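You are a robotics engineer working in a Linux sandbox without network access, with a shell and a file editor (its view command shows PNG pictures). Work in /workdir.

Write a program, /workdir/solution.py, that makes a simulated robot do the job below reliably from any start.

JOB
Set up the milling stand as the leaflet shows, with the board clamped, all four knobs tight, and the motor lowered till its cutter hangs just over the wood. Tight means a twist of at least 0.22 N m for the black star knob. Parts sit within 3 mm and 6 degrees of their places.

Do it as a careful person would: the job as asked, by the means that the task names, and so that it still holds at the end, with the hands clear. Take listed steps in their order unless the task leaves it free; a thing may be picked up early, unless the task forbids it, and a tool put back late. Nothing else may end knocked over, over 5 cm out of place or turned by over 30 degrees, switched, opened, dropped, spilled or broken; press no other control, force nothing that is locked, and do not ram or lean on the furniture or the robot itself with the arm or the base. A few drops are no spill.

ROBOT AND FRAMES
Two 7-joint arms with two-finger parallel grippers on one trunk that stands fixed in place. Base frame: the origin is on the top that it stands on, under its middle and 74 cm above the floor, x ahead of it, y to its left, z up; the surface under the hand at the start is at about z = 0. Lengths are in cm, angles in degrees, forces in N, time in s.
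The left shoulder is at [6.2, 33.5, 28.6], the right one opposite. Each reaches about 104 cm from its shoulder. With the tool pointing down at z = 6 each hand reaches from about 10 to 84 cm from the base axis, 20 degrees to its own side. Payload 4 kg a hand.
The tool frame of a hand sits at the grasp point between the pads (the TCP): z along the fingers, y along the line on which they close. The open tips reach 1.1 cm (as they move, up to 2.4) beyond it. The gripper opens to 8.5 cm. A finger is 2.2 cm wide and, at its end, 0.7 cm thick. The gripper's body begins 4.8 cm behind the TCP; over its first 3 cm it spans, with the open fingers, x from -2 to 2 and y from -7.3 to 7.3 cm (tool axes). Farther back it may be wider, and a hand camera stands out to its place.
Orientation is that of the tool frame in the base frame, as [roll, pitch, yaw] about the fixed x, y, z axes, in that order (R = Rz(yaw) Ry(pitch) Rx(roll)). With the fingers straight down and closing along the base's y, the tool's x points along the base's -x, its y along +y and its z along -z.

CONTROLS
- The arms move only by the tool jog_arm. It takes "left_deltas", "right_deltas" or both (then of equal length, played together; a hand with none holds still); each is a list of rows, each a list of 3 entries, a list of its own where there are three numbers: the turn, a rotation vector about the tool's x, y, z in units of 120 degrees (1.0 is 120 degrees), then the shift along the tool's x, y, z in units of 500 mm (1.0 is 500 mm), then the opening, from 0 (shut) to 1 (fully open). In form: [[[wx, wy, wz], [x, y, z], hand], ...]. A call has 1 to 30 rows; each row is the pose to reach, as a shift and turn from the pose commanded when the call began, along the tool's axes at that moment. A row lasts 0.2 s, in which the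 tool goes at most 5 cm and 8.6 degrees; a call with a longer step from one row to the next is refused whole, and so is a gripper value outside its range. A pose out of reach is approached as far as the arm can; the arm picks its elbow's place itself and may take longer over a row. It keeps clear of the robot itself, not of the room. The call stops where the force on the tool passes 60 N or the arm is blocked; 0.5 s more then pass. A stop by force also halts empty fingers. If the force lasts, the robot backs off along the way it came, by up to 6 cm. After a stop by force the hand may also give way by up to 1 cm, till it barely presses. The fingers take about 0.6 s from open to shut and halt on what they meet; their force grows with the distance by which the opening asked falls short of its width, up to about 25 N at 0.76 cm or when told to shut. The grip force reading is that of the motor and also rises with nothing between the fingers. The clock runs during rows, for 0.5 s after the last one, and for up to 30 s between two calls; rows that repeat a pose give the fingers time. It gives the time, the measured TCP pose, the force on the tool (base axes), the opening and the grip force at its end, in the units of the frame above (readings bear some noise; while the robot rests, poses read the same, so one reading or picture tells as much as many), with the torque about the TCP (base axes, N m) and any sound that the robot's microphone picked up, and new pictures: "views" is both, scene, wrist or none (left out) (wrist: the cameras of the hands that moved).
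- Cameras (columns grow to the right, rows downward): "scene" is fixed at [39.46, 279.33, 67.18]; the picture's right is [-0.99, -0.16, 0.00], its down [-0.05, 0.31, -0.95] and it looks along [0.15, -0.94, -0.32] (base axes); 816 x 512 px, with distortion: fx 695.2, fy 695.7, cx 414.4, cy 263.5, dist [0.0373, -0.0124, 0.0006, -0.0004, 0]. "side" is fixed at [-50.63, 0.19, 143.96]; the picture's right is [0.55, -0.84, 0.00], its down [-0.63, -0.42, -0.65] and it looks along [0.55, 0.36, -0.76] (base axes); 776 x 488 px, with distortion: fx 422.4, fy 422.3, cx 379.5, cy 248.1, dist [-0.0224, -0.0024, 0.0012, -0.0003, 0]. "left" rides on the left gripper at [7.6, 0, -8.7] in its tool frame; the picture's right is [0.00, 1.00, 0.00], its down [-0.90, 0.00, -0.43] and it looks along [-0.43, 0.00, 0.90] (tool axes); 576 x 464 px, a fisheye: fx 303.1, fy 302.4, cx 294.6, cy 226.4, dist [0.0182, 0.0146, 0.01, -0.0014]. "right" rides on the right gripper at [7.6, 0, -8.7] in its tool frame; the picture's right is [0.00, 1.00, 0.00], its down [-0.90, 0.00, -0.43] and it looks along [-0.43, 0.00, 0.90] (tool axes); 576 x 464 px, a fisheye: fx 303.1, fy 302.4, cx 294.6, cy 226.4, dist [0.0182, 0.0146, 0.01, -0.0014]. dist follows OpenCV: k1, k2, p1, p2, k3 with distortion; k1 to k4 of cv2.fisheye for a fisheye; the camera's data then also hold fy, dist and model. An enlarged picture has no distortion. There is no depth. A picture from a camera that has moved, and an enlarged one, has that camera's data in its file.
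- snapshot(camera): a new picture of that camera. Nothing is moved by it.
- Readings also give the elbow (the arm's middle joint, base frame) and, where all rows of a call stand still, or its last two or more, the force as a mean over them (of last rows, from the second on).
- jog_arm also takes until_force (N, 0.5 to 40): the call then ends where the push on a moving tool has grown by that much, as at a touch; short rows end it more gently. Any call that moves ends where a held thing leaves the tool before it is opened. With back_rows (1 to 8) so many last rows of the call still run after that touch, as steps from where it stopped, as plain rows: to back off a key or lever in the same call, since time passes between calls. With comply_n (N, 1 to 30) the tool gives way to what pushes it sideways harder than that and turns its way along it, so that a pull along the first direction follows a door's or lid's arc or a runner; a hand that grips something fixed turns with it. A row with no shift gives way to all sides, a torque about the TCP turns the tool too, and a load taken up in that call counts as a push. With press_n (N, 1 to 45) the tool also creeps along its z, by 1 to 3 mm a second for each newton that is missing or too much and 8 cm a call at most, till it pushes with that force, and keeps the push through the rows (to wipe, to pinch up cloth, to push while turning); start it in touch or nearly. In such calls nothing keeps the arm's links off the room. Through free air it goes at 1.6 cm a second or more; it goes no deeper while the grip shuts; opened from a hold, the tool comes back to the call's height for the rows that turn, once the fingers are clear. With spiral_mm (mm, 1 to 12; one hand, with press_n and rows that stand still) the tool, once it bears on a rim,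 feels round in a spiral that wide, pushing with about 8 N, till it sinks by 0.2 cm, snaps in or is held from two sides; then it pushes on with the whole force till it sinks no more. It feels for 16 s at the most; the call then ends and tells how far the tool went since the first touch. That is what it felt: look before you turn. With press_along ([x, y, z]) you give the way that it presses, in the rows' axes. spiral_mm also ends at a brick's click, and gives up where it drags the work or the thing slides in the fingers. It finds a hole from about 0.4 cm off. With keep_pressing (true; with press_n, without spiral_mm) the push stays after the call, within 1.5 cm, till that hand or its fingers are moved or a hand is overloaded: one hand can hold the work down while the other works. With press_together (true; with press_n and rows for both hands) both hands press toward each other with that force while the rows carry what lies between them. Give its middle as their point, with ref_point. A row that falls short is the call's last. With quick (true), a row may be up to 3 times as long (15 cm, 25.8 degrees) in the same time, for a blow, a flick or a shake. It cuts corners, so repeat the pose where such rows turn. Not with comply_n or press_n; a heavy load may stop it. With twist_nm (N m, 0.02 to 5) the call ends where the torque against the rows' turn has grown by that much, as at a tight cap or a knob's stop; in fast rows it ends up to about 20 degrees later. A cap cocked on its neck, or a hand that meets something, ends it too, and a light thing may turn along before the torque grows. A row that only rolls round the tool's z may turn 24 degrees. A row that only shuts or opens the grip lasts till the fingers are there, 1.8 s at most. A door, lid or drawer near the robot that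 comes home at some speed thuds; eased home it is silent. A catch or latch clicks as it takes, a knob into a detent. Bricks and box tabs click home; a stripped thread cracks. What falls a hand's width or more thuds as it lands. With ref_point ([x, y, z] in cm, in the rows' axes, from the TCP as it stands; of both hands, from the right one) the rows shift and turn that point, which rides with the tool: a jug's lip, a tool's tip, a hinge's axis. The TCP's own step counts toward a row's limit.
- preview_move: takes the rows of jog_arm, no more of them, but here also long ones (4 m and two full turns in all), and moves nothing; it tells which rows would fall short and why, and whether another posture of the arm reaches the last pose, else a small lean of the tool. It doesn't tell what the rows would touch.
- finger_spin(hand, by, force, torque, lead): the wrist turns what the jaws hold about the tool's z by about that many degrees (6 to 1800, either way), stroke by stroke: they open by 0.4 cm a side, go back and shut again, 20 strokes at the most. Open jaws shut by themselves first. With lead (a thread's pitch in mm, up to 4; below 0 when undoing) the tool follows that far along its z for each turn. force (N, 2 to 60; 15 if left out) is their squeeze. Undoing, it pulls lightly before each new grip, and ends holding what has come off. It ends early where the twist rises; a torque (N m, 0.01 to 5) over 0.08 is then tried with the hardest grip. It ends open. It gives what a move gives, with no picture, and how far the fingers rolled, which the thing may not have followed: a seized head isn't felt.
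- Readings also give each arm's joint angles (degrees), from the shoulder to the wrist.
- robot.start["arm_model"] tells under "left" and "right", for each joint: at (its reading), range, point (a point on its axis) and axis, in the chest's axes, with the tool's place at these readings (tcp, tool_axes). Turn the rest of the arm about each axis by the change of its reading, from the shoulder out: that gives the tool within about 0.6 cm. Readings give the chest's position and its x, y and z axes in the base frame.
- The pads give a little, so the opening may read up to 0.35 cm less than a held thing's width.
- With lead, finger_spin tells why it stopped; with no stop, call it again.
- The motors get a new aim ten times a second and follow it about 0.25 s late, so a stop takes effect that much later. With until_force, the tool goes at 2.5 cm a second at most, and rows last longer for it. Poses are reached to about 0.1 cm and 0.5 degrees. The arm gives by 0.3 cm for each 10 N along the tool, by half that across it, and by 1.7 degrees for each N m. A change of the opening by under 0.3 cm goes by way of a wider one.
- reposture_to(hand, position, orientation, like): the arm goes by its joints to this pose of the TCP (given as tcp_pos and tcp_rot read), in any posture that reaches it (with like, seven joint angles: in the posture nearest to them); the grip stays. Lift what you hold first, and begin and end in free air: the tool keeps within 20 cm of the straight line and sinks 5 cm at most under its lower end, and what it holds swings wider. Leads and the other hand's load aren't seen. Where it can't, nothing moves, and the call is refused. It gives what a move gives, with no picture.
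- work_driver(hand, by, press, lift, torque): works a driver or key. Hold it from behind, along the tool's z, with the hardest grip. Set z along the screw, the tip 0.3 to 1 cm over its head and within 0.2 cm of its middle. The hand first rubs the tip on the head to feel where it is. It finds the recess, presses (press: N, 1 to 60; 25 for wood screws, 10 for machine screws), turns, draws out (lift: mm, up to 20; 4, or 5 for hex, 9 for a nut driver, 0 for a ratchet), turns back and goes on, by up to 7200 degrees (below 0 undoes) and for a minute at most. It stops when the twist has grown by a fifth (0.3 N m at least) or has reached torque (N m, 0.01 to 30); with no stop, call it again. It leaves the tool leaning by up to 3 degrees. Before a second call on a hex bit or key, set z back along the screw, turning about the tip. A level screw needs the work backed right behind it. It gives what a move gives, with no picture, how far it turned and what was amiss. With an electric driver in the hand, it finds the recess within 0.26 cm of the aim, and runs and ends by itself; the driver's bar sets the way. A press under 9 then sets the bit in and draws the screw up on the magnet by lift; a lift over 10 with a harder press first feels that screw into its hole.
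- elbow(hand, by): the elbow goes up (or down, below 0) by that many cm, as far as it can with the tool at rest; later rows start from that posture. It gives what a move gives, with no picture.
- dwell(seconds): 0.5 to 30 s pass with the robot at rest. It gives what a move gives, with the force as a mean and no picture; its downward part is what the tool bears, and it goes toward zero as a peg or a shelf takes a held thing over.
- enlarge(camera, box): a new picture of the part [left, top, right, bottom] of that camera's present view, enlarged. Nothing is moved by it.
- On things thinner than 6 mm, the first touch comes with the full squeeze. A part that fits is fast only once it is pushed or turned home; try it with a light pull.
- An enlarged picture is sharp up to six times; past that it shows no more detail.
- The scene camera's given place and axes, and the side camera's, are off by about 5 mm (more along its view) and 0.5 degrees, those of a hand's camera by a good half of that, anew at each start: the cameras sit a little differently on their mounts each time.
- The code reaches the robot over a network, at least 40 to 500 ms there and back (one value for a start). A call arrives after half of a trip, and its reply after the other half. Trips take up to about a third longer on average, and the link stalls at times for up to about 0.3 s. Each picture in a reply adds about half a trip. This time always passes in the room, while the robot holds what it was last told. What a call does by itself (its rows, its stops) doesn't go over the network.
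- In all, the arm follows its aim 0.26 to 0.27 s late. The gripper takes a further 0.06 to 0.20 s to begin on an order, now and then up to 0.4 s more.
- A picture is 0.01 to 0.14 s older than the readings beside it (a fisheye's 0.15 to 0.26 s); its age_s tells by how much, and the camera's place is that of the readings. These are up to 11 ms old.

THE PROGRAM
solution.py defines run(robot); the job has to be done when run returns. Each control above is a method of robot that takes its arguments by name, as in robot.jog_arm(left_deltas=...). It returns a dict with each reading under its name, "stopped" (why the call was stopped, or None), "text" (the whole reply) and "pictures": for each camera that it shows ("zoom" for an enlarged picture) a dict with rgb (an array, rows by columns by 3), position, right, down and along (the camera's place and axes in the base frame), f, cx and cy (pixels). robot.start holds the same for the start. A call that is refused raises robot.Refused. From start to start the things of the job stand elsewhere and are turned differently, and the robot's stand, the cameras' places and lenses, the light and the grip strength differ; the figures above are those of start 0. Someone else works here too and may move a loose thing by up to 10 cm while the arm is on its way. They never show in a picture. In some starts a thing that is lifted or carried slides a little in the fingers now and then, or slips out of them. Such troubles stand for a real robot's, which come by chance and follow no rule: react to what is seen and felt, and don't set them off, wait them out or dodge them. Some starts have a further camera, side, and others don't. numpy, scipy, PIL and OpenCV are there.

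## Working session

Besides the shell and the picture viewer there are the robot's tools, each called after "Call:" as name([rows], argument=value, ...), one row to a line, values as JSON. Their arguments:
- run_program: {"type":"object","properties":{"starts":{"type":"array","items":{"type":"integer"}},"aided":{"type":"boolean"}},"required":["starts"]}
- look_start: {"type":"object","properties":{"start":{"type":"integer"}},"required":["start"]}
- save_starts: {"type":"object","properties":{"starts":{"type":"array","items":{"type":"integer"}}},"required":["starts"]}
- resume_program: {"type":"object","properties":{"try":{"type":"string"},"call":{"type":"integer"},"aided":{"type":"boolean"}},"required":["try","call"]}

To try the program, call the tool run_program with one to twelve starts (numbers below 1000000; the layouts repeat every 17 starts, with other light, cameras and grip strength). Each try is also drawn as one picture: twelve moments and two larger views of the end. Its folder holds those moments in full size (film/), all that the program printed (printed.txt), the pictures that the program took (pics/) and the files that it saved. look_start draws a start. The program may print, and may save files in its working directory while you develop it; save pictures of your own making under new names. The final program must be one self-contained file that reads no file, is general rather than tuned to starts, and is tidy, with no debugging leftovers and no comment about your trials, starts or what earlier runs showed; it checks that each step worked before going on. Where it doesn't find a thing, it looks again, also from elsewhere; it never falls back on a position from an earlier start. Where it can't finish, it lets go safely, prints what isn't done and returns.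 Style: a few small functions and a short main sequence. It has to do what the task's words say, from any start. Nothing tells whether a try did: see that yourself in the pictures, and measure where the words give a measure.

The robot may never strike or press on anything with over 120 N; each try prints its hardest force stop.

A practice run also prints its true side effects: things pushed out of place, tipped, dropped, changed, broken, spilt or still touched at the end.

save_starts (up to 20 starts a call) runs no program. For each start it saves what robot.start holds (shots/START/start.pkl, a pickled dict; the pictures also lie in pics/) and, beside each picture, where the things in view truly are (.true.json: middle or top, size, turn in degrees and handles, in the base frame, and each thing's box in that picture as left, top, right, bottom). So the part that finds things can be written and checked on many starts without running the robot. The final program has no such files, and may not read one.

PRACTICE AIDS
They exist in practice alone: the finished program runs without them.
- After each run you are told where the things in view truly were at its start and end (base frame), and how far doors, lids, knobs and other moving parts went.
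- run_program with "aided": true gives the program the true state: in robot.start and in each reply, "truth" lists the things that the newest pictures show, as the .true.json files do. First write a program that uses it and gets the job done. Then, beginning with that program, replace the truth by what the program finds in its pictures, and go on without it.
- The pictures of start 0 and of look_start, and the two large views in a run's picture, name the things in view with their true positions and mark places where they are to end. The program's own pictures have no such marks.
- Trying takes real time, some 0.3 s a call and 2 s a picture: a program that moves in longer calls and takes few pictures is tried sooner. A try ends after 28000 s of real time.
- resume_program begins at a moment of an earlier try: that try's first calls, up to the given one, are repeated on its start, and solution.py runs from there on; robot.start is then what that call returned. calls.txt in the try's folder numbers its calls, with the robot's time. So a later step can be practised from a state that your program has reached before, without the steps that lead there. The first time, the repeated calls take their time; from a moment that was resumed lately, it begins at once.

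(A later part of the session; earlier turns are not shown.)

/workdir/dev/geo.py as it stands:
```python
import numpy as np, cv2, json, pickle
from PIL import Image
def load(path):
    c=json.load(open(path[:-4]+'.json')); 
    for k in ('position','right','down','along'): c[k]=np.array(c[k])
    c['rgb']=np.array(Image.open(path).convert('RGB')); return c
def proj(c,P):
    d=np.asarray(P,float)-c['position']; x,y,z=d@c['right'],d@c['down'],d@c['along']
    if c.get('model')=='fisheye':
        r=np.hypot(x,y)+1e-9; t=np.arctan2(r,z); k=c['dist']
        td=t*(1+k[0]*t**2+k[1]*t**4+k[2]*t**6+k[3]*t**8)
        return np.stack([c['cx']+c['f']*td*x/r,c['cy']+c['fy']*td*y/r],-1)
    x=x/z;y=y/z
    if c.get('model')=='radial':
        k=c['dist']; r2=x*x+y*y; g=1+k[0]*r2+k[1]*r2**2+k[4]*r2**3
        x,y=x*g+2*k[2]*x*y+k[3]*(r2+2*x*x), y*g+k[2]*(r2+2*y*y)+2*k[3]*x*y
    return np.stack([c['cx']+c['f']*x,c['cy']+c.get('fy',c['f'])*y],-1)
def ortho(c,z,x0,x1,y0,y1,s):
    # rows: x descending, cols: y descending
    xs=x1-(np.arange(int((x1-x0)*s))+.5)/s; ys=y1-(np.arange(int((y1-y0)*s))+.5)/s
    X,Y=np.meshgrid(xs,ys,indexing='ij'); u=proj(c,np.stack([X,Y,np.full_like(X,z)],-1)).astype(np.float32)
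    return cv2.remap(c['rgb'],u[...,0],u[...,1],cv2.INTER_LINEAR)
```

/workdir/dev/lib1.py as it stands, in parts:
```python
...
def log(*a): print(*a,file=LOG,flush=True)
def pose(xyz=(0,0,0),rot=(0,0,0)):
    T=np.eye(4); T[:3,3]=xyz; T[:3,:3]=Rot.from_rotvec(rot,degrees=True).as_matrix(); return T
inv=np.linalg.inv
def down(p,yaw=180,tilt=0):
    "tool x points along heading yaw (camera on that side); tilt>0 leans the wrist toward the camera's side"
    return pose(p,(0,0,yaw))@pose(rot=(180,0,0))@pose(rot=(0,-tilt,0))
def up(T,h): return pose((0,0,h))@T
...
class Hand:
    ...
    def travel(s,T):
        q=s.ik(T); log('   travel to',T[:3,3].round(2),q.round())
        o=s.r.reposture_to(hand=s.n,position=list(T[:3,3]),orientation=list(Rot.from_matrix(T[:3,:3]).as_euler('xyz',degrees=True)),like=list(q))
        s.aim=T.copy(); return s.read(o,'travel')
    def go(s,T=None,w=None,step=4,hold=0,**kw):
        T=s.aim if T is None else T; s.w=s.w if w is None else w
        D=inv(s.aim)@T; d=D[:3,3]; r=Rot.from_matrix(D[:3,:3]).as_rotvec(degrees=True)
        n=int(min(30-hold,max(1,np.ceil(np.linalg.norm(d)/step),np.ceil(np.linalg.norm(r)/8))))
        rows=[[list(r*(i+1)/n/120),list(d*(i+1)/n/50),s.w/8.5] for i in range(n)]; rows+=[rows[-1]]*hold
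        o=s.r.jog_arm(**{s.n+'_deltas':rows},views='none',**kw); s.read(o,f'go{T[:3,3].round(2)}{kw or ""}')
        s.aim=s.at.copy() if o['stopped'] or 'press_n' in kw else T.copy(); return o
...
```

View /workdir/pics/a.jpg

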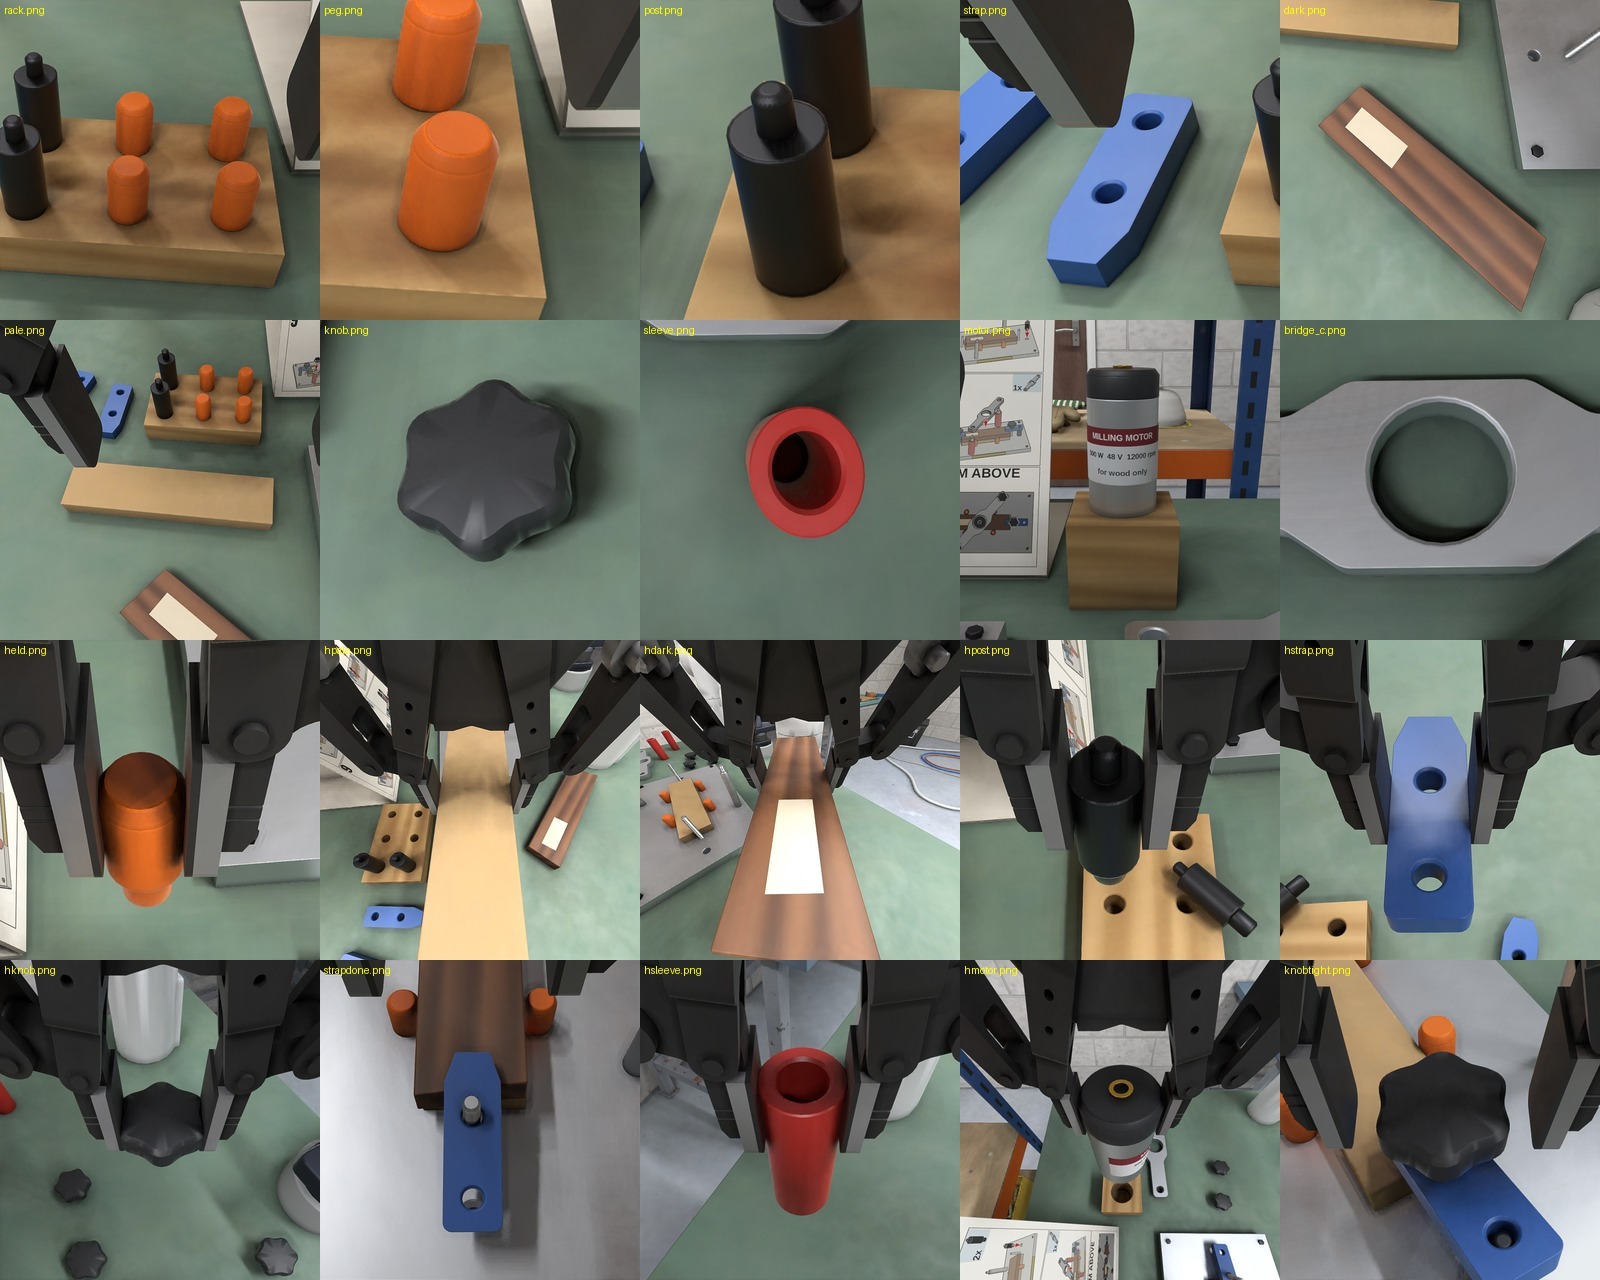

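```bash
cd /workdir; cat shots/0/pics/000_right.true.json | python3 -c "
import json,sys
d=json.load(sys.stdin)
print(type(d))
for t in (d if isinstance(d,list) else d.get('things',d)): print(t)
"; grep -n "left the tool" -B4 runs/008_start0/log.txt | cut -c1-260; head -5 runs/009_start0/calls.txt | cut -c1-300; cat runs/009_start0/printed.txt | cut -c1-400 | head -30
```

```text
<class 'dict'>
{'name': 'orange stop peg', 'centre': [45.2, 46.3, 3.1], 'size': [1.8, 1.8, 4.1], 'yaw': -95.0, 'tilt': 0, 'foot_top_z': [1.0, 5.1], 'box': [558, 206, 575, 220]}
{'name': 'orange stop peg', 'centre': [49.8, 45.9, 3.1], 'size': [1.8, 1.8, 4.1], 'yaw': -95.0, 'tilt': 0, 'foot_top_z': [1.0, 5.1], 'box': [550, 228, 565, 243]}
{'name': 'orange stop peg', 'centre': [45.6, 50.9, 3.1], 'size': [1.8, 1.8, 4.1], 'yaw': -95.0, 'tilt': 0, 'foot_top_z': [1.0, 5.1], 'box': [574, 208, 588, 223]}
{'name': 'orange stop peg', 'centre': [50.2, 50.4, 3.1], 'size': [1.8, 1.8, 4.1], 'yaw': -95.0, 'tilt': 0, 'foot_top_z': [1.0, 5.1], 'box': [564, 230, 579, 245]}
{'name': 'pale packing board', 'centre': [35.8, 54.4, 0.9], 'size': [22.0, 5.5, 1.8], 'yaw': -96.0, 'tilt': 0, 'foot_top_z': [0.0, 1.8], 'box': [551, 133, 631, 189]}
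{'name': 'dark hardwood board', 'centre': [18.7, 47.8, 1.0], 'size': [22.0, 5.5, 2.0], 'yaw': -129.0, 'tilt': 0, 'foot_top_z': [0.0, 2.0], 'box': [541, -11, 628, 127]}
{'name': 'black heel post', 'centre': [46.0, 55.4, 4.1], 'size': [2.0, 2.0, 6.2], 'yaw': -95.0, 'tilt': 0, 'foot_top_z': [1.0, 7.2], 'box': [586, 211, 607, 228]}
{'name': 'blue strap clamp', 'centre': [48.2, 62.0, 0.6], 'size': [8.0, 2.6, 1.2], 'yaw': -8.0, 'tilt': 0, 'foot_top_z': [0.0, 1.2], 'box': [587, 202, 608, 239]}
{'name': 'red depth sleeve', 'centre': [33.8, -21.8, 3.9], 'size': [2.8, 2.8, 7.8], 'yaw': -107.0, 'tilt': 0, 'foot_top_z': [0.0, 7.8], 'box': [128, 114, 174, 145]}
{'name': 'black heel post', 'centre': [50.6, 55.0, 4.1], 'size': [2.0, 2.0, 6.2], 'yaw': -95.0, 'tilt': 0, 'foot_top_z': [1.0, 7.2], 'box': [577, 231, 598, 250]}
{'name': 'blue strap clamp', 'centre': [50.6, 68.0, 0.6], 'size': [8.0, 2.6, 1.2], 'yaw': -20.0, 'tilt': 0, 'foot_top_z': [0.0, 1.2], 'box': [596, 214, 619, 249]}
{'name': 'red depth sleeve', 'centre': [28.9, -30.8, 3.9], 'size': [2.8, 2.8, 7.8], 'yaw': -95.0, 'tilt': 0, 'foot_top_z': [0.0, 7.8], 'box': [66, 83, 118, 115]}
{'name': 'motor bridge', 'centre': [40.6, -20.5, 0.8], 'size': [27.6, 5.8, 1.6], 'yaw': -89.0, 'tilt': 0, 'foot_top_z': [0.0, 1.6], 'box': [93, 147, 269, 195]}
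{'name': 'milling motor', 'centre': [49.9, -6.5, 9.4], 'size': [5.2, 5.2, 15.5], 'yaw': -90.0, 'tilt': 0, 'foot_top_z': [1.6, 17.1], 'box': [237, 230, 288, 313]}
{'name': 'black star knob', 'centre': [9.9, 3.1, 1.2], 'size': [4.0, 3.5, 2.4], 'yaw': 90.0, 'tilt': 0, 'foot_top_z': [0.0, 2.5], 'box': [328, -70, 364, -39]}
{'name': 'black star knob', 'centre': [18.7, -4.5, 1.2], 'size': [4.0, 3.5, 2.4], 'yaw': 121.0, 'tilt': 0, 'foot_top_z': [0.0, 2.5], 'box': [269, -10, 299, 22]}
117-183.3 l go[46.06 55.48  6.6 ]{'until_force': 6} [46.13, 55.59, 6.62] [-179.9, -0.1, 85.1] F [-0.4, 0.6, 0.0] M [-0.02, -0.01, -0.03] w 3.27 0.2 q [-29, 38, 0, 102, 0, 39, -55]
118-184.1 l go[46.06 55.48  6.6 ] [46.05, 55.47, 6.55] [180.0, -0.1, 85.1] F [0.3, 0.4, 1.1] M [0.03, -0.01, 0.0] w 3.27 0.1 q [-29, 38, 0, 102, 0, 39, -55]
119-185.3 l go[46.06 55.48  6.6 ] [46.05, 55.47, 6.55] [180.0, -0.1, 85.1] F [0.1, 0.2, 0.5] M [0.0, 0.02, -0.01] w 2.01 24.8 q [-29, 38, 0, 102, 0, 39, -55]
120-186.3 l go[46.06 55.48  6.6 ] [46.05, 55.47, 6.55] [180.0, -0.1, 85.1] F [0.9, 0.0, 0.9] M [-0.01, 0.0, -0.01] w 2.01 24.7 q [-29, 38, 0, 102, 0, 39, -55]
121:188.2 l go[46.06 55.48 20.6 ] [46.09, 55.34, 19.61] [179.8, -0.3, 85.1] F [0.5, -0.1, 0.3] M [0.01, 0.03, 0.01] w 0.01 20.0 q [-29, 26, -1, 94, 0, 59, -56] stopped in row 6 (left hand): the held thing left the tool; the commanded pose is now the measured o
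1 7.9 s reposture_to
2 13.4 s reposture_to
3 14.6 s jog_arm
4 16.8 s jog_arm
5 17.8 s jog_arm
```

```bash
cd /workdir; cp dev/lib1.py solution.py; cat >> solution.py <<'EOF'
def near(o,name,p):
    c=[t for t in o.get('truth',[]) if t['name']==name]
    return min(c,key=lambda t:np.linalg.norm(np.array(t['centre'])-p)) if c else None
def run(robot):
    t0=time.time()
    L=Hand(robot,'left'); R=Hand(robot,'right')
    tr=robot.start['truth']
    L.travel(down([35,55,30],180)); R.travel(down([35,-45,30],180))
    for h,name,gz,w,dy in ((L,'orange stop peg',5.3,3,0),(L,'black heel post',6.6,3.2,0),(L,'blue strap clamp',2.6,3.8,0),(L,'pale packing board',2.4,7.5,0),(R,'motor bridge',2.4,7.5,0),(R,'milling motor',15.8,7,0),(R,'red depth sleeve',7.5,4.2,0),(R,'black star knob',3.2,5,0)):
        c=[t for t in tr if t['name']==name and 26<np.linalg.norm(np.array(t['centre'][:2])-h.S[:2])<66]
        if not c: continue
        t=c[0]
        o=robot.snapshot(camera='scene'); t=near(o,name,np.array(t['centre'])) or t
        az=np.degrees(np.arctan2(*(np.array(t['centre'][:2])-h.S[:2])[::-1]))
        yaw=t['yaw']; yaw=min((yaw+180*k for k in range(-2,3)),key=lambda y:abs(y-az))
        G=down([*t['centre'][:2],gz],yaw)
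        try:
            h.travel(up(G,18)); h.go(up(G,4),w=w); o=h.go(G,until_force=6)
            if o['stopped']: log('## blocked',name); h.go(up(G,18)); continue
            h.go(w=0); h.go(hold=1)
            def see(tag):
                o=robot.snapshot(camera=h.n); u=near(o,name,h.at[:3,3])
                if u: log('##',name,tag,f"{h.o['time']:.0f}",(inv(h.at)@[*u['centre'],1])[:3].round(1),'yaw',round((u['yaw']-np.degrees(np.arctan2(h.at[1,0],h.at[0,0]))+90)%180-90),'tilt',u['tilt'],'w',h.o[h.n+'_opening'],'z',u['centre'][2])
                else: log('##',name,tag,'unseen')
                return h.o[h.n+'_opening']>.5
            log('##',name,'nominal',(inv(h.at)@[*t['centre'],1])[:3].round(1))
            h.go(up(G,10),step=2.5)
            if see('lift'):
                h.travel(pose([-10,-6*h.sg,12])@G)
                if h.o[h.n+'_opening']>.5: h.travel(up(G,10))
                if see('back'):
                    h.go(up(G,3)); h.go(up(G,-.2),until_force=6)
            h.go(w=w); h.go(up(G,18))
        except robot.Refused as e: log('## refused',e)
    print('wall',round(t0)%10000,round(time.time()-t0),'robot',h.o['time'])
EOF
```

```text
(no output)
```

Call:
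run_program(starts=[0,17,34,51,68,85], aided=true)

```text
start 0: the program ran to its end; ended at 173 s after 107 calls; force stops 0; side effects: none; picture: runs/010_start0/film.png
truly, at the start (base frame, cm): orange stop peg middle [45.2, 46.3, 3.1], turned -95.0 degrees; orange stop peg middle [49.8, 45.9, 3.1], turned -95.0 degrees; orange stop peg middle [45.6, 50.9, 3.1], turned -95.0 degrees; orange stop peg middle [50.2, 50.4, 3.1], turned -95.0 degrees; pale packing board middle [35.8, 54.4, 0.9], turned -96.0 degrees; dark hardwood board middle [18.7, 47.8, 1.0], turned -129.0 degrees; black heel post middle [46.0, 55.4, 4.1], turned -95.0 degrees; blue strap clamp middle [48.2, 62.0, 0.6], turned -8.0 degrees; red depth sleeve middle [33.8, -21.8, 3.9], turned -107.0 degrees; black heel post middle [50.6, 55.0, 4.1], turned -95.0 degrees; blue strap clamp middle [50.6, 68.0, 0.6], turned -20.0 degrees; red depth sleeve middle [28.9, -30.8, 3.9], turned -95.0 degrees; motor bridge middle [40.6, -20.5, 0.8], turned -89.0 degrees; milling motor middle [49.9, -6.5, 9.4], turned -90.0 degrees; black star knob middle [9.9, 3.1, 1.2], turned 90.0 degrees; black star knob middle [18.7, -4.5, 1.2], turned 121.0 degrees
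truly, at the end (base frame, cm): orange stop peg middle [45.6, 47.7, 3.3], turned -8.0 degrees; orange stop peg middle [49.7, 45.9, 3.1], turned -95.0 degrees; orange stop peg middle [45.6, 50.9, 3.1], turned -95.0 degrees; orange stop peg middle [50.1, 50.4, 3.1], turned -95.0 degrees; pale packing board middle [33.7, 53.2, 0.9], turned -103.0 degrees; dark hardwood board middle [18.7, 47.8, 1.0], turned -129.0 degrees; black heel post middle [46.0, 55.5, 4.1], turned -95.0 degrees; blue strap clamp middle [48.2, 62.2, 0.6], turned -8.0 degrees; red depth sleeve middle [33.7, -21.5, 3.9], turned -107.0 degrees; black heel post middle [50.5, 55.0, 4.1], turned -95.0 degrees; blue strap clamp middle [50.6, 68.0, 0.6], turned -20.0 degrees; red depth sleeve middle [28.9, -30.8, 3.9], turned -95.0 degrees; motor bridge middle [40.6, -20.5, 0.8], turned -89.0 degrees; milling motor middle [49.8, -6.5, 9.4], turned -90.0 degrees; black star knob middle [9.8, 3.1, 1.2], turned 90.0 degrees; black star knob middle [18.7, -4.5, 1.2], turned 121.0 degrees
wall 3629 312 robot 173.4

start 17: the program ran to its end; ended at 178 s after 112 calls; force stops 0; side effects: none; picture: runs/010_start17/film.png
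truly, at the start (base frame, cm): orange stop peg middle [45.2, 46.3, 3.1], turned -95.0 degrees; orange stop peg middle [49.8, 45.9, 3.1], turned -95.0 degrees; orange stop peg middle [45.6, 50.9, 3.1], turned -95.0 degrees; orange stop peg middle [50.2, 50.4, 3.1], turned -95.0 degrees; pale packing board middle [35.8, 54.4, 0.9], turned -96.0 degrees; dark hardwood board middle [18.7, 47.8, 1.0], turned -129.0 degrees; black heel post middle [46.0, 55.4, 4.1], turned -95.0 degrees; blue strap clamp middle [48.2, 62.0, 0.6], turned -8.0 degrees; red depth sleeve middle [33.8, -21.8, 3.9], turned -107.0 degrees; black heel post middle [50.6, 55.0, 4.1], turned -95.0 degrees; blue strap clamp middle [50.6, 68.0, 0.6], turned -20.0 degrees; red depth sleeve middle [28.9, -30.8, 3.9], turned -95.0 degrees; motor bridge middle [40.6, -20.5, 0.8], turned -89.0 degrees; milling motor middle [49.9, -6.5, 9.4], turned -90.0 degrees; black star knob middle [9.9, 3.1, 1.2], turned 90.0 degrees; black star knob middle [18.7, -4.5, 1.2], turned 121.0 degrees
truly, at the end (base frame, cm): orange stop peg middle [45.3, 46.3, 3.1], turned -95.0 degrees; orange stop peg middle [49.8, 45.9, 3.1], turned -95.0 degrees; orange stop peg middle [45.6, 50.8, 3.1], turned -95.0 degrees; orange stop peg middle [50.2, 50.5, 3.1], turned -95.0 degrees; pale packing board middle [35.8, 54.5, 0.9], turned -96.0 degrees; dark hardwood board middle [18.7, 47.8, 1.0], turned -129.0 degrees; black heel post middle [46.0, 55.4, 4.1], turned -95.0 degrees; blue strap clamp middle [48.1, 62.0, 0.6], turned -8.0 degrees; red depth sleeve middle [33.9, -21.7, 3.9], turned -107.0 degrees; black heel post middle [50.6, 55.0, 4.1], turned -95.0 degrees; blue strap clamp middle [50.6, 68.0, 0.6], turned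 -20.0 degrees; red depth sleeve middle [28.9, -30.8, 3.9], turned -95.0 degrees; motor bridge middle [40.6, -20.5, 0.8], turned -89.0 degrees; milling motor middle [49.9, -6.5, 9.4], turned -90.0 degrees; black star knob middle [9.9, 3.2, 1.2], turned 90.0 degrees; black star knob middle [18.7, -4.5, 1.2], turned 121.0 degrees
wall 3630 326 robot 177.9

start 34: the program ran to its end; ended at 198 s after 112 calls; force stops 0; side effects: none; picture: runs/010_start34/film.png
truly, at the start (base frame, cm): orange stop peg middle [45.2, 46.3, 3.1], turned -95.0 degrees; orange stop peg middle [49.8, 45.9, 3.1], turned -95.0 degrees; orange stop peg middle [45.6, 50.9, 3.1], turned -95.0 degrees; orange stop peg middle [50.2, 50.4, 3.1], turned -95.0 degrees; pale packing board middle [35.8, 54.4, 0.9], turned -96.0 degrees; dark hardwood board middle [18.7, 47.8, 1.0], turned -129.0 degrees; black heel post middle [46.0, 55.4, 4.1], turned -95.0 degrees; blue strap clamp middle [48.2, 62.0, 0.6], turned -8.0 degrees; red depth sleeve middle [33.8, -21.8, 3.9], turned -107.0 degrees; black heel post middle [50.6, 55.0, 4.1], turned -95.0 degrees; blue strap clamp middle [50.6, 68.0, 0.6], turned -20.0 degrees; red depth sleeve middle [28.9, -30.8, 3.9], turned -95.0 degrees; motor bridge middle [40.6, -20.5, 0.8], turned -89.0 degrees; milling motor middle [49.9, -6.5, 9.4], turned -90.0 degrees; black star knob middle [9.9, 3.1, 1.2], turned 90.0 degrees; black star knob middle [18.7, -4.5, 1.2], turned 121.0 degrees
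truly, at the end (base frame, cm): orange stop peg middle [45.2, 46.2, 3.1], turned -95.0 degrees; orange stop peg middle [49.8, 45.8, 3.1], turned -95.0 degrees; orange stop peg middle [45.6, 50.8, 3.1], turned -95.0 degrees; orange stop peg middle [50.2, 50.4, 3.1], turned -95.0 degrees; pale packing board middle [35.8, 54.3, 0.9], turned -96.0 degrees; dark hardwood board middle [18.7, 47.8, 1.0], turned -129.0 degrees; black heel post middle [46.0, 55.4, 4.1], turned -95.0 degrees; blue strap clamp middle [48.2, 62.0, 0.6], turned -8.0 degrees; red depth sleeve middle [33.8, -21.7, 3.9], turned -107.0 degrees; black heel post middle [50.6, 55.0, 4.1], turned -95.0 degrees; blue strap clamp middle [50.6, 68.0, 0.6], turned -20.0 degrees; red depth sleeve middle [28.9, -30.8, 3.9], turned -95.0 degrees; motor bridge middle [40.6, -20.5, 0.8], turned -89.0 degrees; milling motor middle [49.8, -6.5, 9.4], turned -90.0 degrees; black star knob middle [9.9, 3.2, 1.2], turned 91.0 degrees; black star knob middle [18.7, -4.5, 1.2], turned 121.0 degrees
wall 3649 364 robot 197.9

start 51: the program ran to its end; ended at 182 s after 107 calls; force stops 0; side effects: none; picture: runs/010_start51/film.png
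truly, at the start (base frame, cm): orange stop peg middle [45.2, 46.3, 3.1], turned -95.0 degrees; orange stop peg middle [49.8, 45.9, 3.1], turned -95.0 degrees; orange stop peg middle [45.6, 50.9, 3.1], turned -95.0 degrees; orange stop peg middle [50.2, 50.4, 3.1], turned -95.0 degrees; pale packing board middle [35.8, 54.4, 0.9], turned -96.0 degrees; dark hardwood board middle [18.7, 47.8, 1.0], turned -129.0 degrees; black heel post middle [46.0, 55.4, 4.1], turned -95.0 degrees; blue strap clamp middle [48.2, 62.0, 0.6], turned -8.0 degrees; red depth sleeve middle [33.8, -21.8, 3.9], turned -107.0 degrees; black heel post middle [50.6, 55.0, 4.1], turned -95.0 degrees; blue strap clamp middle [50.6, 68.0, 0.6], turned -20.0 degrees; red depth sleeve middle [28.9, -30.8, 3.9], turned -95.0 degrees; motor bridge middle [40.6, -20.5, 0.8], turned -89.0 degrees; milling motor middle [49.9, -6.5, 9.4], turned -90.0 degrees; black star knob middle [9.9, 3.1, 1.2], turned 90.0 degrees; black star knob middle [18.7, -4.5, 1.2], turned 121.0 degrees
truly, at the end (base frame, cm): orange stop peg middle [45.1, 46.2, 3.1], turned -95.0 degrees; orange stop peg middle [49.7, 45.8, 3.1], turned -95.0 degrees; orange stop peg middle [45.5, 50.8, 3.1], turned -95.0 degrees; orange stop peg middle [50.1, 50.4, 3.1], turned -95.0 degrees; pale packing board middle [35.8, 54.4, 0.9], turned -96.0 degrees; dark hardwood board middle [18.7, 47.8, 1.0], turned -129.0 degrees; black heel post middle [45.9, 55.4, 4.1], turned -95.0 degrees; blue strap clamp middle [48.1, 62.2, 0.6], turned -8.0 degrees; red depth sleeve middle [33.7, -21.9, 3.9], turned -105.0 degrees; black heel post middle [50.5, 55.0, 4.1], turned -95.0 degrees; blue strap clamp middle [50.6, 68.0, 0.6], turned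 -20.0 degrees; red depth sleeve middle [28.9, -30.8, 3.9], turned -95.0 degrees; motor bridge middle [40.6, -20.5, 0.8], turned -89.0 degrees; milling motor middle [49.7, -6.7, 9.4], turned -90.0 degrees; black star knob middle [9.8, 3.1, 1.2], turned 90.0 degrees; black star knob middle [18.7, -4.5, 1.2], turned 121.0 degrees
wall 3630 326 robot 182.2

start 68: the program ran to its end; ended at 191 s after 107 calls; force stops 0; side effects: none; picture: runs/010_start68/film.png
truly, at the start (base frame, cm): orange stop peg middle [45.2, 46.3, 3.1], turned -95.0 degrees; orange stop peg middle [49.8, 45.9, 3.1], turned -95.0 degrees; orange stop peg middle [45.6, 50.9, 3.1], turned -95.0 degrees; orange stop peg middle [50.2, 50.4, 3.1], turned -95.0 degrees; pale packing board middle [35.8, 54.4, 0.9], turned -96.0 degrees; dark hardwood board middle [18.7, 47.8, 1.0], turned -129.0 degrees; black heel post middle [46.0, 55.4, 4.1], turned -95.0 degrees; blue strap clamp middle [48.2, 62.0, 0.6], turned -8.0 degrees; red depth sleeve middle [33.8, -21.8, 3.9], turned -107.0 degrees; black heel post middle [50.6, 55.0, 4.1], turned -95.0 degrees; blue strap clamp middle [50.6, 68.0, 0.6], turned -20.0 degrees; red depth sleeve middle [28.9, -30.8, 3.9], turned -95.0 degrees; motor bridge middle [40.6, -20.5, 0.8], turned -89.0 degrees; milling motor middle [49.9, -6.5, 9.4], turned -90.0 degrees; black star knob middle [9.9, 3.1, 1.2], turned 90.0 degrees; black star knob middle [18.7, -4.5, 1.2], turned 121.0 degrees
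truly, at the end (base frame, cm): orange stop peg middle [45.0, 46.4, 3.1], turned -105.0 degrees; orange stop peg middle [49.6, 45.8, 3.1], turned -97.0 degrees; orange stop peg middle [45.5, 50.9, 3.1], turned -96.0 degrees; orange stop peg middle [50.0, 50.4, 3.1], turned -97.0 degrees; pale packing board middle [35.6, 54.3, 0.9], turned -96.0 degrees; dark hardwood board middle [18.7, 47.8, 1.0], turned -129.0 degrees; black heel post middle [46.0, 55.5, 4.1], turned -96.0 degrees; blue strap clamp middle [47.8, 62.0, 0.6], turned -8.0 degrees; red depth sleeve middle [33.7, -21.8, 3.9], turned -107.0 degrees; black heel post middle [50.6, 55.0, 4.1], turned -96.0 degrees; blue strap clamp middle [50.6, 68.0, 0.6], turned -20.0 degrees; red depth sleeve middle [28.9, -30.8, 3.9], turned -95.0 degrees; motor bridge middle [40.6, -20.5, 0.8], turned -89.0 degrees; milling motor middle [49.7, -6.4, 9.4], turned -90.0 degrees; black star knob middle [9.8, 3.1, 1.2], turned 90.0 degrees; black star knob middle [18.7, -4.5, 1.2], turned 121.0 degrees
wall 3629 338 robot 190.5

start 85: the program ran to its end; ended at 231 s after 112 calls; force stops 0; side effects: none; picture: runs/010_start85/film.png
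truly, at the start (base frame, cm): orange stop peg middle [45.2, 46.3, 3.1], turned -95.0 degrees; orange stop peg middle [49.8, 45.8, 3.1], turned -95.0 degrees; orange stop peg middle [45.6, 50.8, 3.1], turned -95.0 degrees; orange stop peg middle [50.2, 50.4, 3.1], turned -95.0 degrees; pale packing board middle [35.8, 54.4, 0.9], turned -96.0 degrees; dark hardwood board middle [18.7, 47.8, 1.0], turned -129.0 degrees; black heel post middle [46.0, 55.4, 4.1], turned -95.0 degrees; blue strap clamp middle [48.2, 62.0, 0.6], turned -8.0 degrees; red depth sleeve middle [33.8, -21.8, 3.9], turned -107.0 degrees; black heel post middle [50.6, 55.0, 4.1], turned -95.0 degrees; blue strap clamp middle [50.7, 68.0, 0.6], turned -20.0 degrees; red depth sleeve middle [28.8, -30.8, 3.9], turned -95.0 degrees; motor bridge middle [40.6, -20.5, 0.8], turned -89.0 degrees; milling motor middle [49.9, -6.6, 9.4], turned -90.0 degrees; black star knob middle [9.9, 3.1, 1.2], turned 90.0 degrees; black star knob middle [18.7, -4.5, 1.2], turned 121.0 degrees
truly, at the end (base frame, cm): orange stop peg middle [45.1, 46.4, 3.1], turned -95.0 degrees; orange stop peg middle [49.6, 45.8, 3.1], turned -96.0 degrees; orange stop peg middle [45.5, 50.9, 3.1], turned -96.0 degrees; orange stop peg middle [50.1, 50.4, 3.1], turned -96.0 degrees; pale packing board middle [35.9, 54.6, 0.9], turned -96.0 degrees; dark hardwood board middle [18.7, 47.8, 1.0], turned -129.0 degrees; black heel post middle [46.0, 55.5, 4.1], turned -96.0 degrees; blue strap clamp middle [48.2, 61.9, 0.6], turned -8.0 degrees; red depth sleeve middle [33.7, -21.7, 3.9], turned -107.0 degrees; black heel post middle [50.6, 55.0, 4.1], turned -96.0 degrees; blue strap clamp middle [50.7, 68.0, 0.6], turned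 -20.0 degrees; red depth sleeve middle [28.8, -30.8, 3.9], turned -95.0 degrees; motor bridge middle [40.6, -20.5, 0.8], turned -89.0 degrees; milling motor middle [50.0, -6.5, 9.4], turned -90.0 degrees; black star knob middle [9.9, 3.0, 1.2], turned 90.0 degrees; black star knob middle [18.7, -4.5, 1.2], turned 121.0 degrees
wall 3651 393 robot 230.6
```

```bash
cd /workdir; for d in $(ls -d runs/010*); do echo $d; grep -h "^##\|left the" $d/log.txt | sed 's/F \[.*stopped/stopped/' | cut -c1-150; done
```

```text
runs/010_start0
## orange stop peg nominal [-0.1  0.   2.3]
## orange stop peg lift 31 [-0.1  0.1  2.3] yaw 0 tilt 0 w 1.81 z 13.3
## orange stop peg back 34 [-0.1  0.   2.4] yaw -9 tilt 0 w 1.74 z 12.9
## black heel post nominal [-0.  -0.1  2.6]
## black heel post lift 48 [0.1 0.  2.6] yaw 0 tilt 0 w 2.01 z 14.1
## black heel post back 52 [ 0.  -0.1  2.7] yaw 0 tilt 0 w 2.01 z 13.9
## blue strap clamp nominal [ 0.1 -0.   1.8]
## blue strap clamp lift 71 [-0.  -0.   1.8] yaw 0 tilt 0 w 2.59 z 11.0
## blue strap clamp back 75 [-0.  -0.   1.8] yaw 0 tilt 0 w 2.59 z 10.7
## pale packing board nominal [0.2 0.1 1.4]
94.9 l go[35.8 54.4 12.4] [35.92, 54.08, 12.38] [-180.0, -0.1, 84.1] stopped in row 4 (left hand): the held thing left the tool; the commanded pose is
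## pale packing board lift 95 [-1.1 -2.1 11.5] yaw -7 tilt 0 w 0.0 z 0.9
## blocked motor bridge
## milling motor nominal [0.  0.1 6.5]
## milling motor lift 125 [-0.   0.   6.5] yaw 0 tilt 0 w 5.21 z 19.4
## milling motor back 128 [-0.  -0.   6.5] yaw 0 tilt 0 w 5.21 z 19.2
## red depth sleeve nominal [0.2 0.  3.4]
## red depth sleeve lift 144 [0.3 0.  3.4] yaw 0 tilt 0 w 2.79 z 14.1
## red depth sleeve back 148 [0.3 0.1 3.4] yaw 0 tilt 0 w 2.79 z 14.1
## black star knob nominal [ 0.  -0.   1.8]
## black star knob lift 164 [-0.  -0.   1.8] yaw 0 tilt 0 w 3.48 z 11.3
## black star knob back 167 [-0.1  0.   1.8] yaw 0 tilt 0 w 3.48 z 11.4
runs/010_start17
## orange stop peg nominal [-0.   0.   2.2]
## orange stop peg lift 30 [-0.1  0.   2.2] yaw 0 tilt 0 w 1.81 z 13.2
## orange stop peg back 33 [-0.   0.   2.2] yaw 0 tilt 0 w 1.81 z 13.1
## black heel post nominal [0.  0.  2.5]
## black heel post lift 47 [ 0.1 -0.   2.6] yaw 0 tilt 0 w 2.0 z 14.1
## black heel post back 50 [0.  0.  2.4] yaw 0 tilt 0 w 2.0 z 14.1
## blue strap clamp nominal [-0. -0.  2.]
## blue strap clamp lift 69 [-0.1  0.   2. ] yaw 0 tilt 0 w 2.59 z 10.6
## blue strap clamp back 73 [-0.1 -0.   2. ] yaw 0 tilt 0 w 2.59 z 10.6
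## pale packing board nominal [0.  0.  1.6]
## pale packing board lift 92 [ 0.1 -0.   1.5] yaw 0 tilt 0 w 5.49 z 11.0
## pale packing board back 96 [ 0.  -0.   1.6] yaw 0 tilt 0 w 5.49 z 10.8
## blocked motor bridge
## milling motor nominal [0.  0.1 6.3]
## milling motor lift 129 [ 0.  -0.   6.4] yaw 0 tilt 0 w 5.18 z 19.4
## milling motor back 132 [-0.   0.   6.4] yaw 0 tilt 0 w 5.18 z 19.4
## red depth sleeve nominal [0.1 0.  3.6]
## red depth sleeve lift 148 [0.1 0.1 3.7] yaw 0 tilt 0 w 2.8 z 13.9
## red depth sleeve back 152 [0.2 0.  3.6] yaw 0 tilt 0 w 2.8 z 13.9
## black star knob nominal [0.  0.  1.9]
## black star knob lift 169 [0.  0.  1.9] yaw 0 tilt 1 w 3.42 z 11.3
## black star knob back 172 [-0.  -0.   1.8] yaw 0 tilt 1 w 3.42 z 11.4
runs/010_start34
## orange stop peg nominal [-0.1 -0.   2.2]
## orange stop peg lift 32 [-0.1 -0.   2.3] yaw 0 tilt 0 w 1.79 z 13.1
## orange stop peg back 36 [-0.1 -0.   2.2] yaw 0 tilt 0 w 1.79 z 13.1
## black heel post nominal [-0.  -0.   2.5]
## black heel post lift 53 [0.  0.  2.7] yaw 0 tilt 0 w 1.97 z 14.0
## black heel post back 57 [-0.   0.   2.5] yaw 0 tilt 0 w 1.97 z 14.0
## blue strap clamp nominal [ 0.1 -0.   1.9]
## blue strap clamp lift 78 [-0.   0.   1.9] yaw 0 tilt 0 w 2.61 z 10.7
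## blue strap clamp back 82 [-0.   0.   1.9] yaw 0 tilt 0 w 2.61 z 10.7
## pale packing board nominal [-0.   0.1  1.6]
## pale packing board lift 103 [-0.  -0.1  1.6] yaw 0 tilt 0 w 5.53 z 10.8
## pale packing board back 106 [ 0.  -0.   1.6] yaw 0 tilt 0 w 5.53 z 10.7
## blocked motor bridge
## milling motor nominal [0.  0.  6.4]
## milling motor lift 143 [-0.   0.   6.5] yaw 0 tilt 0 w 5.21 z 19.3
## milling motor back 146 [ 0.  -0.   6.4] yaw 0 tilt 0 w 5.21 z 19.4
## red depth sleeve nominal [0.1 0.  3.8]
## red depth sleeve lift 164 [ 0.1 -0.   3.8] yaw 0 tilt 0 w 2.84 z 13.8
## red depth sleeve back 169 [ 0.1 -0.   3.6] yaw 0 tilt 0 w 2.84 z 13.8
## black star knob nominal [ 0. -0.  2.]
## black star knob lift 187 [ 0.1 -0.   2. ] yaw 0 tilt 0 w 3.47 z 11.2
## black star knob back 191 [ 0. -0.  2.] yaw 0 tilt 0 w 3.47 z 11.2
runs/010_start51
## orange stop peg nominal [-0.1  0.   2.2]
## orange stop peg lift 31 [0.  0.  2.2] yaw 0 tilt 1 w 1.8 z 13.1
## orange stop peg back 34 [-0.1  0.   2.1] yaw 0 tilt 1 w 1.8 z 13.1
## black heel post nominal [-0.1  0.   2.4]
## black heel post lift 50 [-0.  -0.   2.4] yaw 0 tilt 0 w 2.0 z 14.2
## black heel post back 54 [-0.1 -0.   2.3] yaw 0 tilt 0 w 2.0 z 14.3
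## blue strap clamp nominal [-0.   0.1  2.2]
## blue strap clamp lift 75 [-0.1  0.   2.2] yaw 0 tilt 0 w 2.59 z 10.5
## blue strap clamp back 79 [-0.1  0.   2.1] yaw 0 tilt 0 w 2.59 z 10.4
## pale packing board nominal [-0.  -0.   1.4]
## pale packing board lift 99 [0.1 0.  1.5] yaw 0 tilt 0 w 5.52 z 11.0
## pale packing board back 103 [-0.   0.1  1.4] yaw 0 tilt 0 w 5.52 z 11.0
## blocked motor bridge
## milling motor nominal [-0.1 -0.   6.4]
## milling motor lift 137 [-0.1  0.   6.4] yaw 0 tilt 0 w 5.19 z 19.4
## milling motor back 141 [-0.1 -0.   6.5] yaw 0 tilt 0 w 5.19 z 19.3
## red depth sleeve nominal [-0.1  0.2  3.6]
158.0 r go[ 33.8 -21.8  17.5] [33.75, -21.67, 17.45] [179.8, -0.4, 72.9] stopped in row 5 (right hand): the held thing left the tool; the commanded po
## red depth sleeve lift 158 [-0.3 -0.  13.5] yaw 2 tilt 0 w 0.01 z 3.9
## black star knob nominal [-0.2 -0.1  1.8]
## black star knob lift 173 [-0.2 -0.   1.8] yaw 0 tilt 1 w 3.49 z 11.5
## black star knob back 176 [-0.1  0.   1.8] yaw 0 tilt 3 w 3.42 z 11.4
runs/010_start68
## orange stop peg nominal [0.  0.3 2.3]
## orange stop peg lift 43 [-0.   0.   2.3] yaw -1 tilt 1 w 1.79 z 13.0
## orange stop peg back 47 [ 0.  -0.   2.2] yaw -1 tilt 1 w 1.79 z 13.0
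## black heel post nominal [ 0.  -0.1  2.5]
## black heel post lift 62 [-0.   0.   2.4] yaw 0 tilt 0 w 2.0 z 14.2
## black heel post back 65 [-0.1 -0.   2.4] yaw 0 tilt 0 w 2.0 z 14.2
## blue strap clamp nominal [-0.2 -0.1  2. ]
## blue strap clamp lift 85 [-0.3  0.   2. ] yaw 0 tilt 0 w 2.59 z 10.6
## blue strap clamp back 88 [-0.2 -0.1  2. ] yaw 0 tilt 0 w 2.59 z 10.5
## pale packing board nominal [0.  0.1 1.6]
## pale packing board lift 108 [ 0.  -0.1  1.6] yaw 0 tilt 0 w 5.5 z 10.9
## pale packing board back 111 [-0.  -0.   1.6] yaw 0 tilt 0 w 5.5 z 10.8
## blocked motor bridge
## milling motor nominal [-0.1  0.1  6.6]
145.7 r go[49.9 -6.5 25.8] [50.01, -6.41, 25.83] [179.9, -0.3, 90.0] stopped in row 4 (right hand): the held thing left the tool; the commanded pose i
## milling motor lift 146 [-0.1 -0.3 16.4] yaw 0 tilt 0 w 0.0 z 9.4
## red depth sleeve nominal [-0.   0.1  3.6]
## red depth sleeve lift 160 [-0.1  0.   3.7] yaw 0 tilt 0 w 2.8 z 13.9
## red depth sleeve back 164 [-0.1 -0.   3.6] yaw 0 tilt 0 w 2.8 z 13.9
## black star knob nominal [0.1 0.1 2. ]
## black star knob lift 181 [0.1 0.  1.9] yaw 0 tilt 0 w 3.44 z 11.4
## black star knob back 185 [ 0.1 -0.   1.9] yaw 0 tilt 0 w 3.44 z 11.3
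runs/010_start85
## orange stop peg nominal [0.1 0.  2.2]
## orange stop peg lift 46 [ 0.1 -0.1  2.4] yaw 0 tilt 0 w 1.82 z 13.0
## orange stop peg back 50 [ 0.  -0.   2.2] yaw 0 tilt 0 w 1.82 z 13.0
## black heel post nominal [ 0.  -0.1  2.4]
## black heel post lift 69 [ 0.  -0.   2.5] yaw 0 tilt 0 w 2.0 z 14.1
## black heel post back 74 [-0.   0.   2.4] yaw 0 tilt 0 w 2.0 z 14.2
## blue strap clamp nominal [ 0.1 -0.1  2.1]
## blue strap clamp lift 97 [ 0.1 -0.1  2. ] yaw 0 tilt 0 w 2.59 z 10.6
## blue strap clamp back 102 [ 0.1 -0.   2. ] yaw 0 tilt 0 w 2.59 z 10.5
## pale packing board nominal [0.1 0.1 1.6]
## pale packing board lift 125 [ 0.1 -0.   1.5] yaw 0 tilt 0 w 5.46 z 10.8
## pale packing board back 129 [ 0.1 -0.   1.6] yaw 0 tilt 0 w 5.46 z 10.8
## blocked motor bridge
## milling motor nominal [ 0.1 -0.2  6.3]
## milling motor lift 168 [0.2 0.  6.4] yaw 0 tilt 0 w 5.22 z 19.4
## milling motor back 172 [ 0.2 -0.   6.4] yaw 0 tilt 0 w 5.22 z 19.4
## red depth sleeve nominal [-0.   0.1  3.6]
## red depth sleeve lift 193 [-0.   0.   3.5] yaw 0 tilt 0 w 2.82 z 14.0
## red depth sleeve back 198 [-0.  -0.   3.6] yaw 0 tilt 0 w 2.82 z 13.9
## black star knob nominal [ 0.  -0.1  2. ]
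## black star knob lift 219 [-0.  0.  2.] yaw 0 tilt 0 w 3.45 z 11.3
## black star knob back 223 [-0. -0.  2.] yaw 0 tilt 0 w 3.45 z 11.2
```

```bash
cd /workdir; awk '$1>26 && $1<42' runs/010_start0/log.txt | cut -c1-330; echo; awk '$1>88 && $1<97' runs/010_start0/log.txt | cut -c1-330; grep -h "blocked motor" -B2 runs/010_start17/log.txt | cut -c1-420
```

```text
27.4 l go[45.2 46.3  5.3]{'until_force': 6} [45.2, 46.38, 5.48] [179.9, 0.0, 84.9] F [-0.1, 0.3, 0.2] M [0.04, 0.03, -0.05] w 2.99 0.1 q [-18, 35, 1, 111, -1, 32, -64]
28.5 l go[45.2 46.3  5.3] [45.19, 46.39, 5.42] [179.9, 0.0, 84.9] F [0.0, 0.3, 1.0] M [0.0, 0.03, 0.01] w 1.81 24.9 q [-18, 35, 1, 112, -1, 32, -64]
29.5 l go[45.2 46.3  5.3] [45.19, 46.39, 5.42] [179.9, 0.0, 84.9] F [0.0, 0.0, 1.3] M [-0.02, 0.02, 0.03] w 1.81 24.4 q [-18, 35, 1, 112, -1, 32, -64]
31.1 l go[45.2 46.3 15.3] [45.14, 46.52, 15.61] [179.9, 0.0, 84.9] F [-1.3, -0.9, 0.1] M [0.02, -0.02, 0.02] w 1.81 24.9 q [-17, 24, 2, 106, -1, 49, -64]
32.8 l travel [35.18, 40.32, 17.34] [-179.9, 0.0, 84.9] F [-0.3, 0.0, 0.5] M [-0.03, 0.02, 0.0] w 1.81 24.8 q [-12, 10, 1, 123, 0, 46, -70]
34.4 l travel [45.2, 46.33, 15.27] [-179.9, 0.0, 85.0] F [-0.3, 0.8, -0.4] M [-0.05, -0.02, 0.0] w 1.74 24.6 q [-18, 24, 1, 106, 0, 49, -65]
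35.6 l go[45.2 46.3  8.3] [45.03, 46.03, 7.99] [-179.9, 0.0, 85.0] F [-0.4, -0.1, -0.5] M [-0.01, -0.03, -0.01] w 1.74 24.7 q [-17, 32, 1, 111, -1, 36, -65]
37.1 l go[45.2 46.3  5.1]{'until_force': 6} [45.12, 46.06, 6.78] [-179.9, 0.0, 84.9] F [0.5, 0.3, -0.3] M [-0.03, 0.03, -0.03] w 1.74 25.3 q [-17, 33, 1, 111, -1, 34, -64] stopped in row 1 (left hand): the force on the tool changed by as much as was asked; the commanded pose now lies on the row's line, as far along as the tool g
38.1 l go[45.12 46.06  6.78] [45.12, 46.06, 6.78] [-179.9, 0.0, 85.0] F [0.0, -0.2, -0.6] M [-0.04, 0.0, -0.01] w 2.97 0.0 q [-17, 33, 1, 111, -1, 34, -64]
39.7 l go[45.2 46.3 23.3] [45.42, 46.66, 23.52] [180.0, -0.1, 85.0] F [0.3, -0.4, 0.0] M [-0.02, 0.01, 0.0] w 2.97 0.1 q [-16, 18, 3, 97, -1, 63, -64]
41.1 l travel [45.97, 55.4, 24.58] [-179.9, 0.1, 85.0] F [0.3, -0.7, 0.2] M [-0.03, 0.0, 0.0] w 2.97 0.0 q [-28, 23, 1, 88, 0, 68, -54]

90.0 l go[35.8 54.4  2.4]{'until_force': 6} [35.67, 54.16, 2.34] [179.9, 0.0, 84.1] F [0.3, 0.3, 0.3] M [-0.02, -0.02, -0.02] w 7.57 0.0 q [-35, 36, 0, 122, -1, 21, -46]
91.5 l go[35.8 54.4  2.4] [35.67, 54.17, 2.34] [179.9, -0.1, 84.1] F [-0.7, -1.1, 0.0] M [0.08, -0.05, 0.02] w 5.52 24.8 q [-35, 36, 1, 122, -1, 21, -46]
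92.5 l go[35.8 54.4  2.4] [35.67, 54.17, 2.34] [179.9, -0.2, 84.1] F [-0.7, -0.7, 0.1] M [0.2, -0.07, 0.0] w 5.52 24.7 q [-34, 36, 1, 122, -1, 21, -46]
94.9 l go[35.8 54.4 12.4] [35.92, 54.08, 12.38] [-180.0, -0.1, 84.1] F [0.0, 0.0, 0.5] M [-0.01, -0.03, 0.01] w 0.0 20.2 q [-33, 22, 2, 117, -1, 40, -47] stopped in row 4 (left hand): the held thing left the tool; the commanded pose is now the measured one
96.4 l go[35.92 54.08 12.38] [35.92, 54.08, 12.37] [-180.0, -0.1, 84.1] F [-0.2, -0.6, 0.0] M [-0.01, -0.01, -0.03] w 7.54 0.1 q [-33, 22, 2, 117, -1, 40, -47]
115.8 r go[ 40.6 -20.5   6.4] [40.59, -20.56, 6.46] [180.0, 0.1, 90.8] F [0.0, 0.2, 0.7] M [0.03, 0.02, 0.02] w 7.52 0.0 q [19, 30, 0, 120, 1, 29, 70]
117.2 r go[ 40.6 -20.5   2.4]{'until_force': 6} [40.63, -20.51, 5.24] [180.0, 0.1, 90.8] F [-0.4, -0.3, -0.4] M [-0.04, 0.01, 0.02] w 7.52 0.0 q [18, 32, -1, 120, 1, 27, 69] stopped in row 1 (right hand): the force on the tool changed by as much as was asked; the commanded pose now lies on the row's line, as far along as the tool got
## blocked motor bridge
```

```bash
cd /workdir; cat > dev/col.py <<'EOF'
from geo import *
import collections
D=collections.defaultdict(list)
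for s in range(17):
  for h in ('left','right'):
    c=load(f'/workdir/shots/{s}/pics/000_{h}.png'); tr=json.load(open(f'/workdir/shots/{s}/pics/000_{h}.true.json'))
    im=np.log(cv2.GaussianBlur(c['rgb'].astype(np.float32),(0,0),.8)+4)
    a=im[...,0]-im[...,1]; b=im[...,2]-im[...,1]
    green=(a+b<-.2)&(a<-.08)
    ref=np.median(im[green],0); n=im-ref
    f=np.stack([n[...,0]-n[...,1],n[...,2]-n[...,1],n.max(2)],-1)
    print(s,h,np.exp(ref).round(),(ref-ref[1]).round(2),green.mean().round(2))
    D['table']+=list(f[green][::300])
    for t in tr:
        P=np.array(t['centre']); P[2]=t['foot_top_z'][1]-.2
        y=np.radians(t['yaw']); d=np.array([np.cos(y),np.sin(y),0])
        k=t['name']
        pts={'motor bridge':[P+d*s_ for s_ in(-7,7)],'blue strap clamp':[P+d],'dark hardwood board':[P+d*s_ for s_ in (0,3,6,9)],'pale packing board':[P+d*s_ for s_ in (-8,0,8)],'red depth sleeve':[P-[0,0,4]],'milling motor':[P-[0,0,1.5]],'black heel post':[P-[0,0,2.5]],'orange stop peg':[P-[0,0,1]]}.get(k,[P])
        for p in pts:
            u=proj(c,p).round().astype(int)
            if 20<u[0]<556 and 5<u[1]<270: D[k].append(f[u[1],u[0]])
        if k=='dark hardwood board':
            u=proj(c,P-d*6).round().astype(int)
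            if 20<u[0]<556 and 5<u[1]<270: D['label'].append(f[u[1],u[0]])
    x=proj(c,[31,np.clip(c['position'][1],-12,12),2]).round().astype(int); D['plate?'].append(f[x[1],x[0]])
for k,v in D.items(): print(k,len(v),np.percentile(v,[4,25,50,75,96],axis=0).T.round(2).tolist())
st=pickle.load(open('/workdir/shots/0/start.pkl','rb'))
print(st['arm_model']['left'] if isinstance(st['arm_model']['left'],dict) else st['arm_model']['left'][0])
EOF
cd dev; python3 col.py | cut -c1-1200 | awk 'NR<=34{printf "%s | ", $0; if(NR%2==0) print ""; next} {print}'
```

```text
0 left [126. 145. 127.] [-0.14  0.   -0.13] 0.25 | Traceback (most recent call last):
  File "/workdir/dev/col.py", line 15, in <module>
    P=np.array(t['centre']); P[2]=t['foot_top_z'][1]-.2
               ~^^^^^^^^^^
TypeError: string indices must be integers, not 'str'
```

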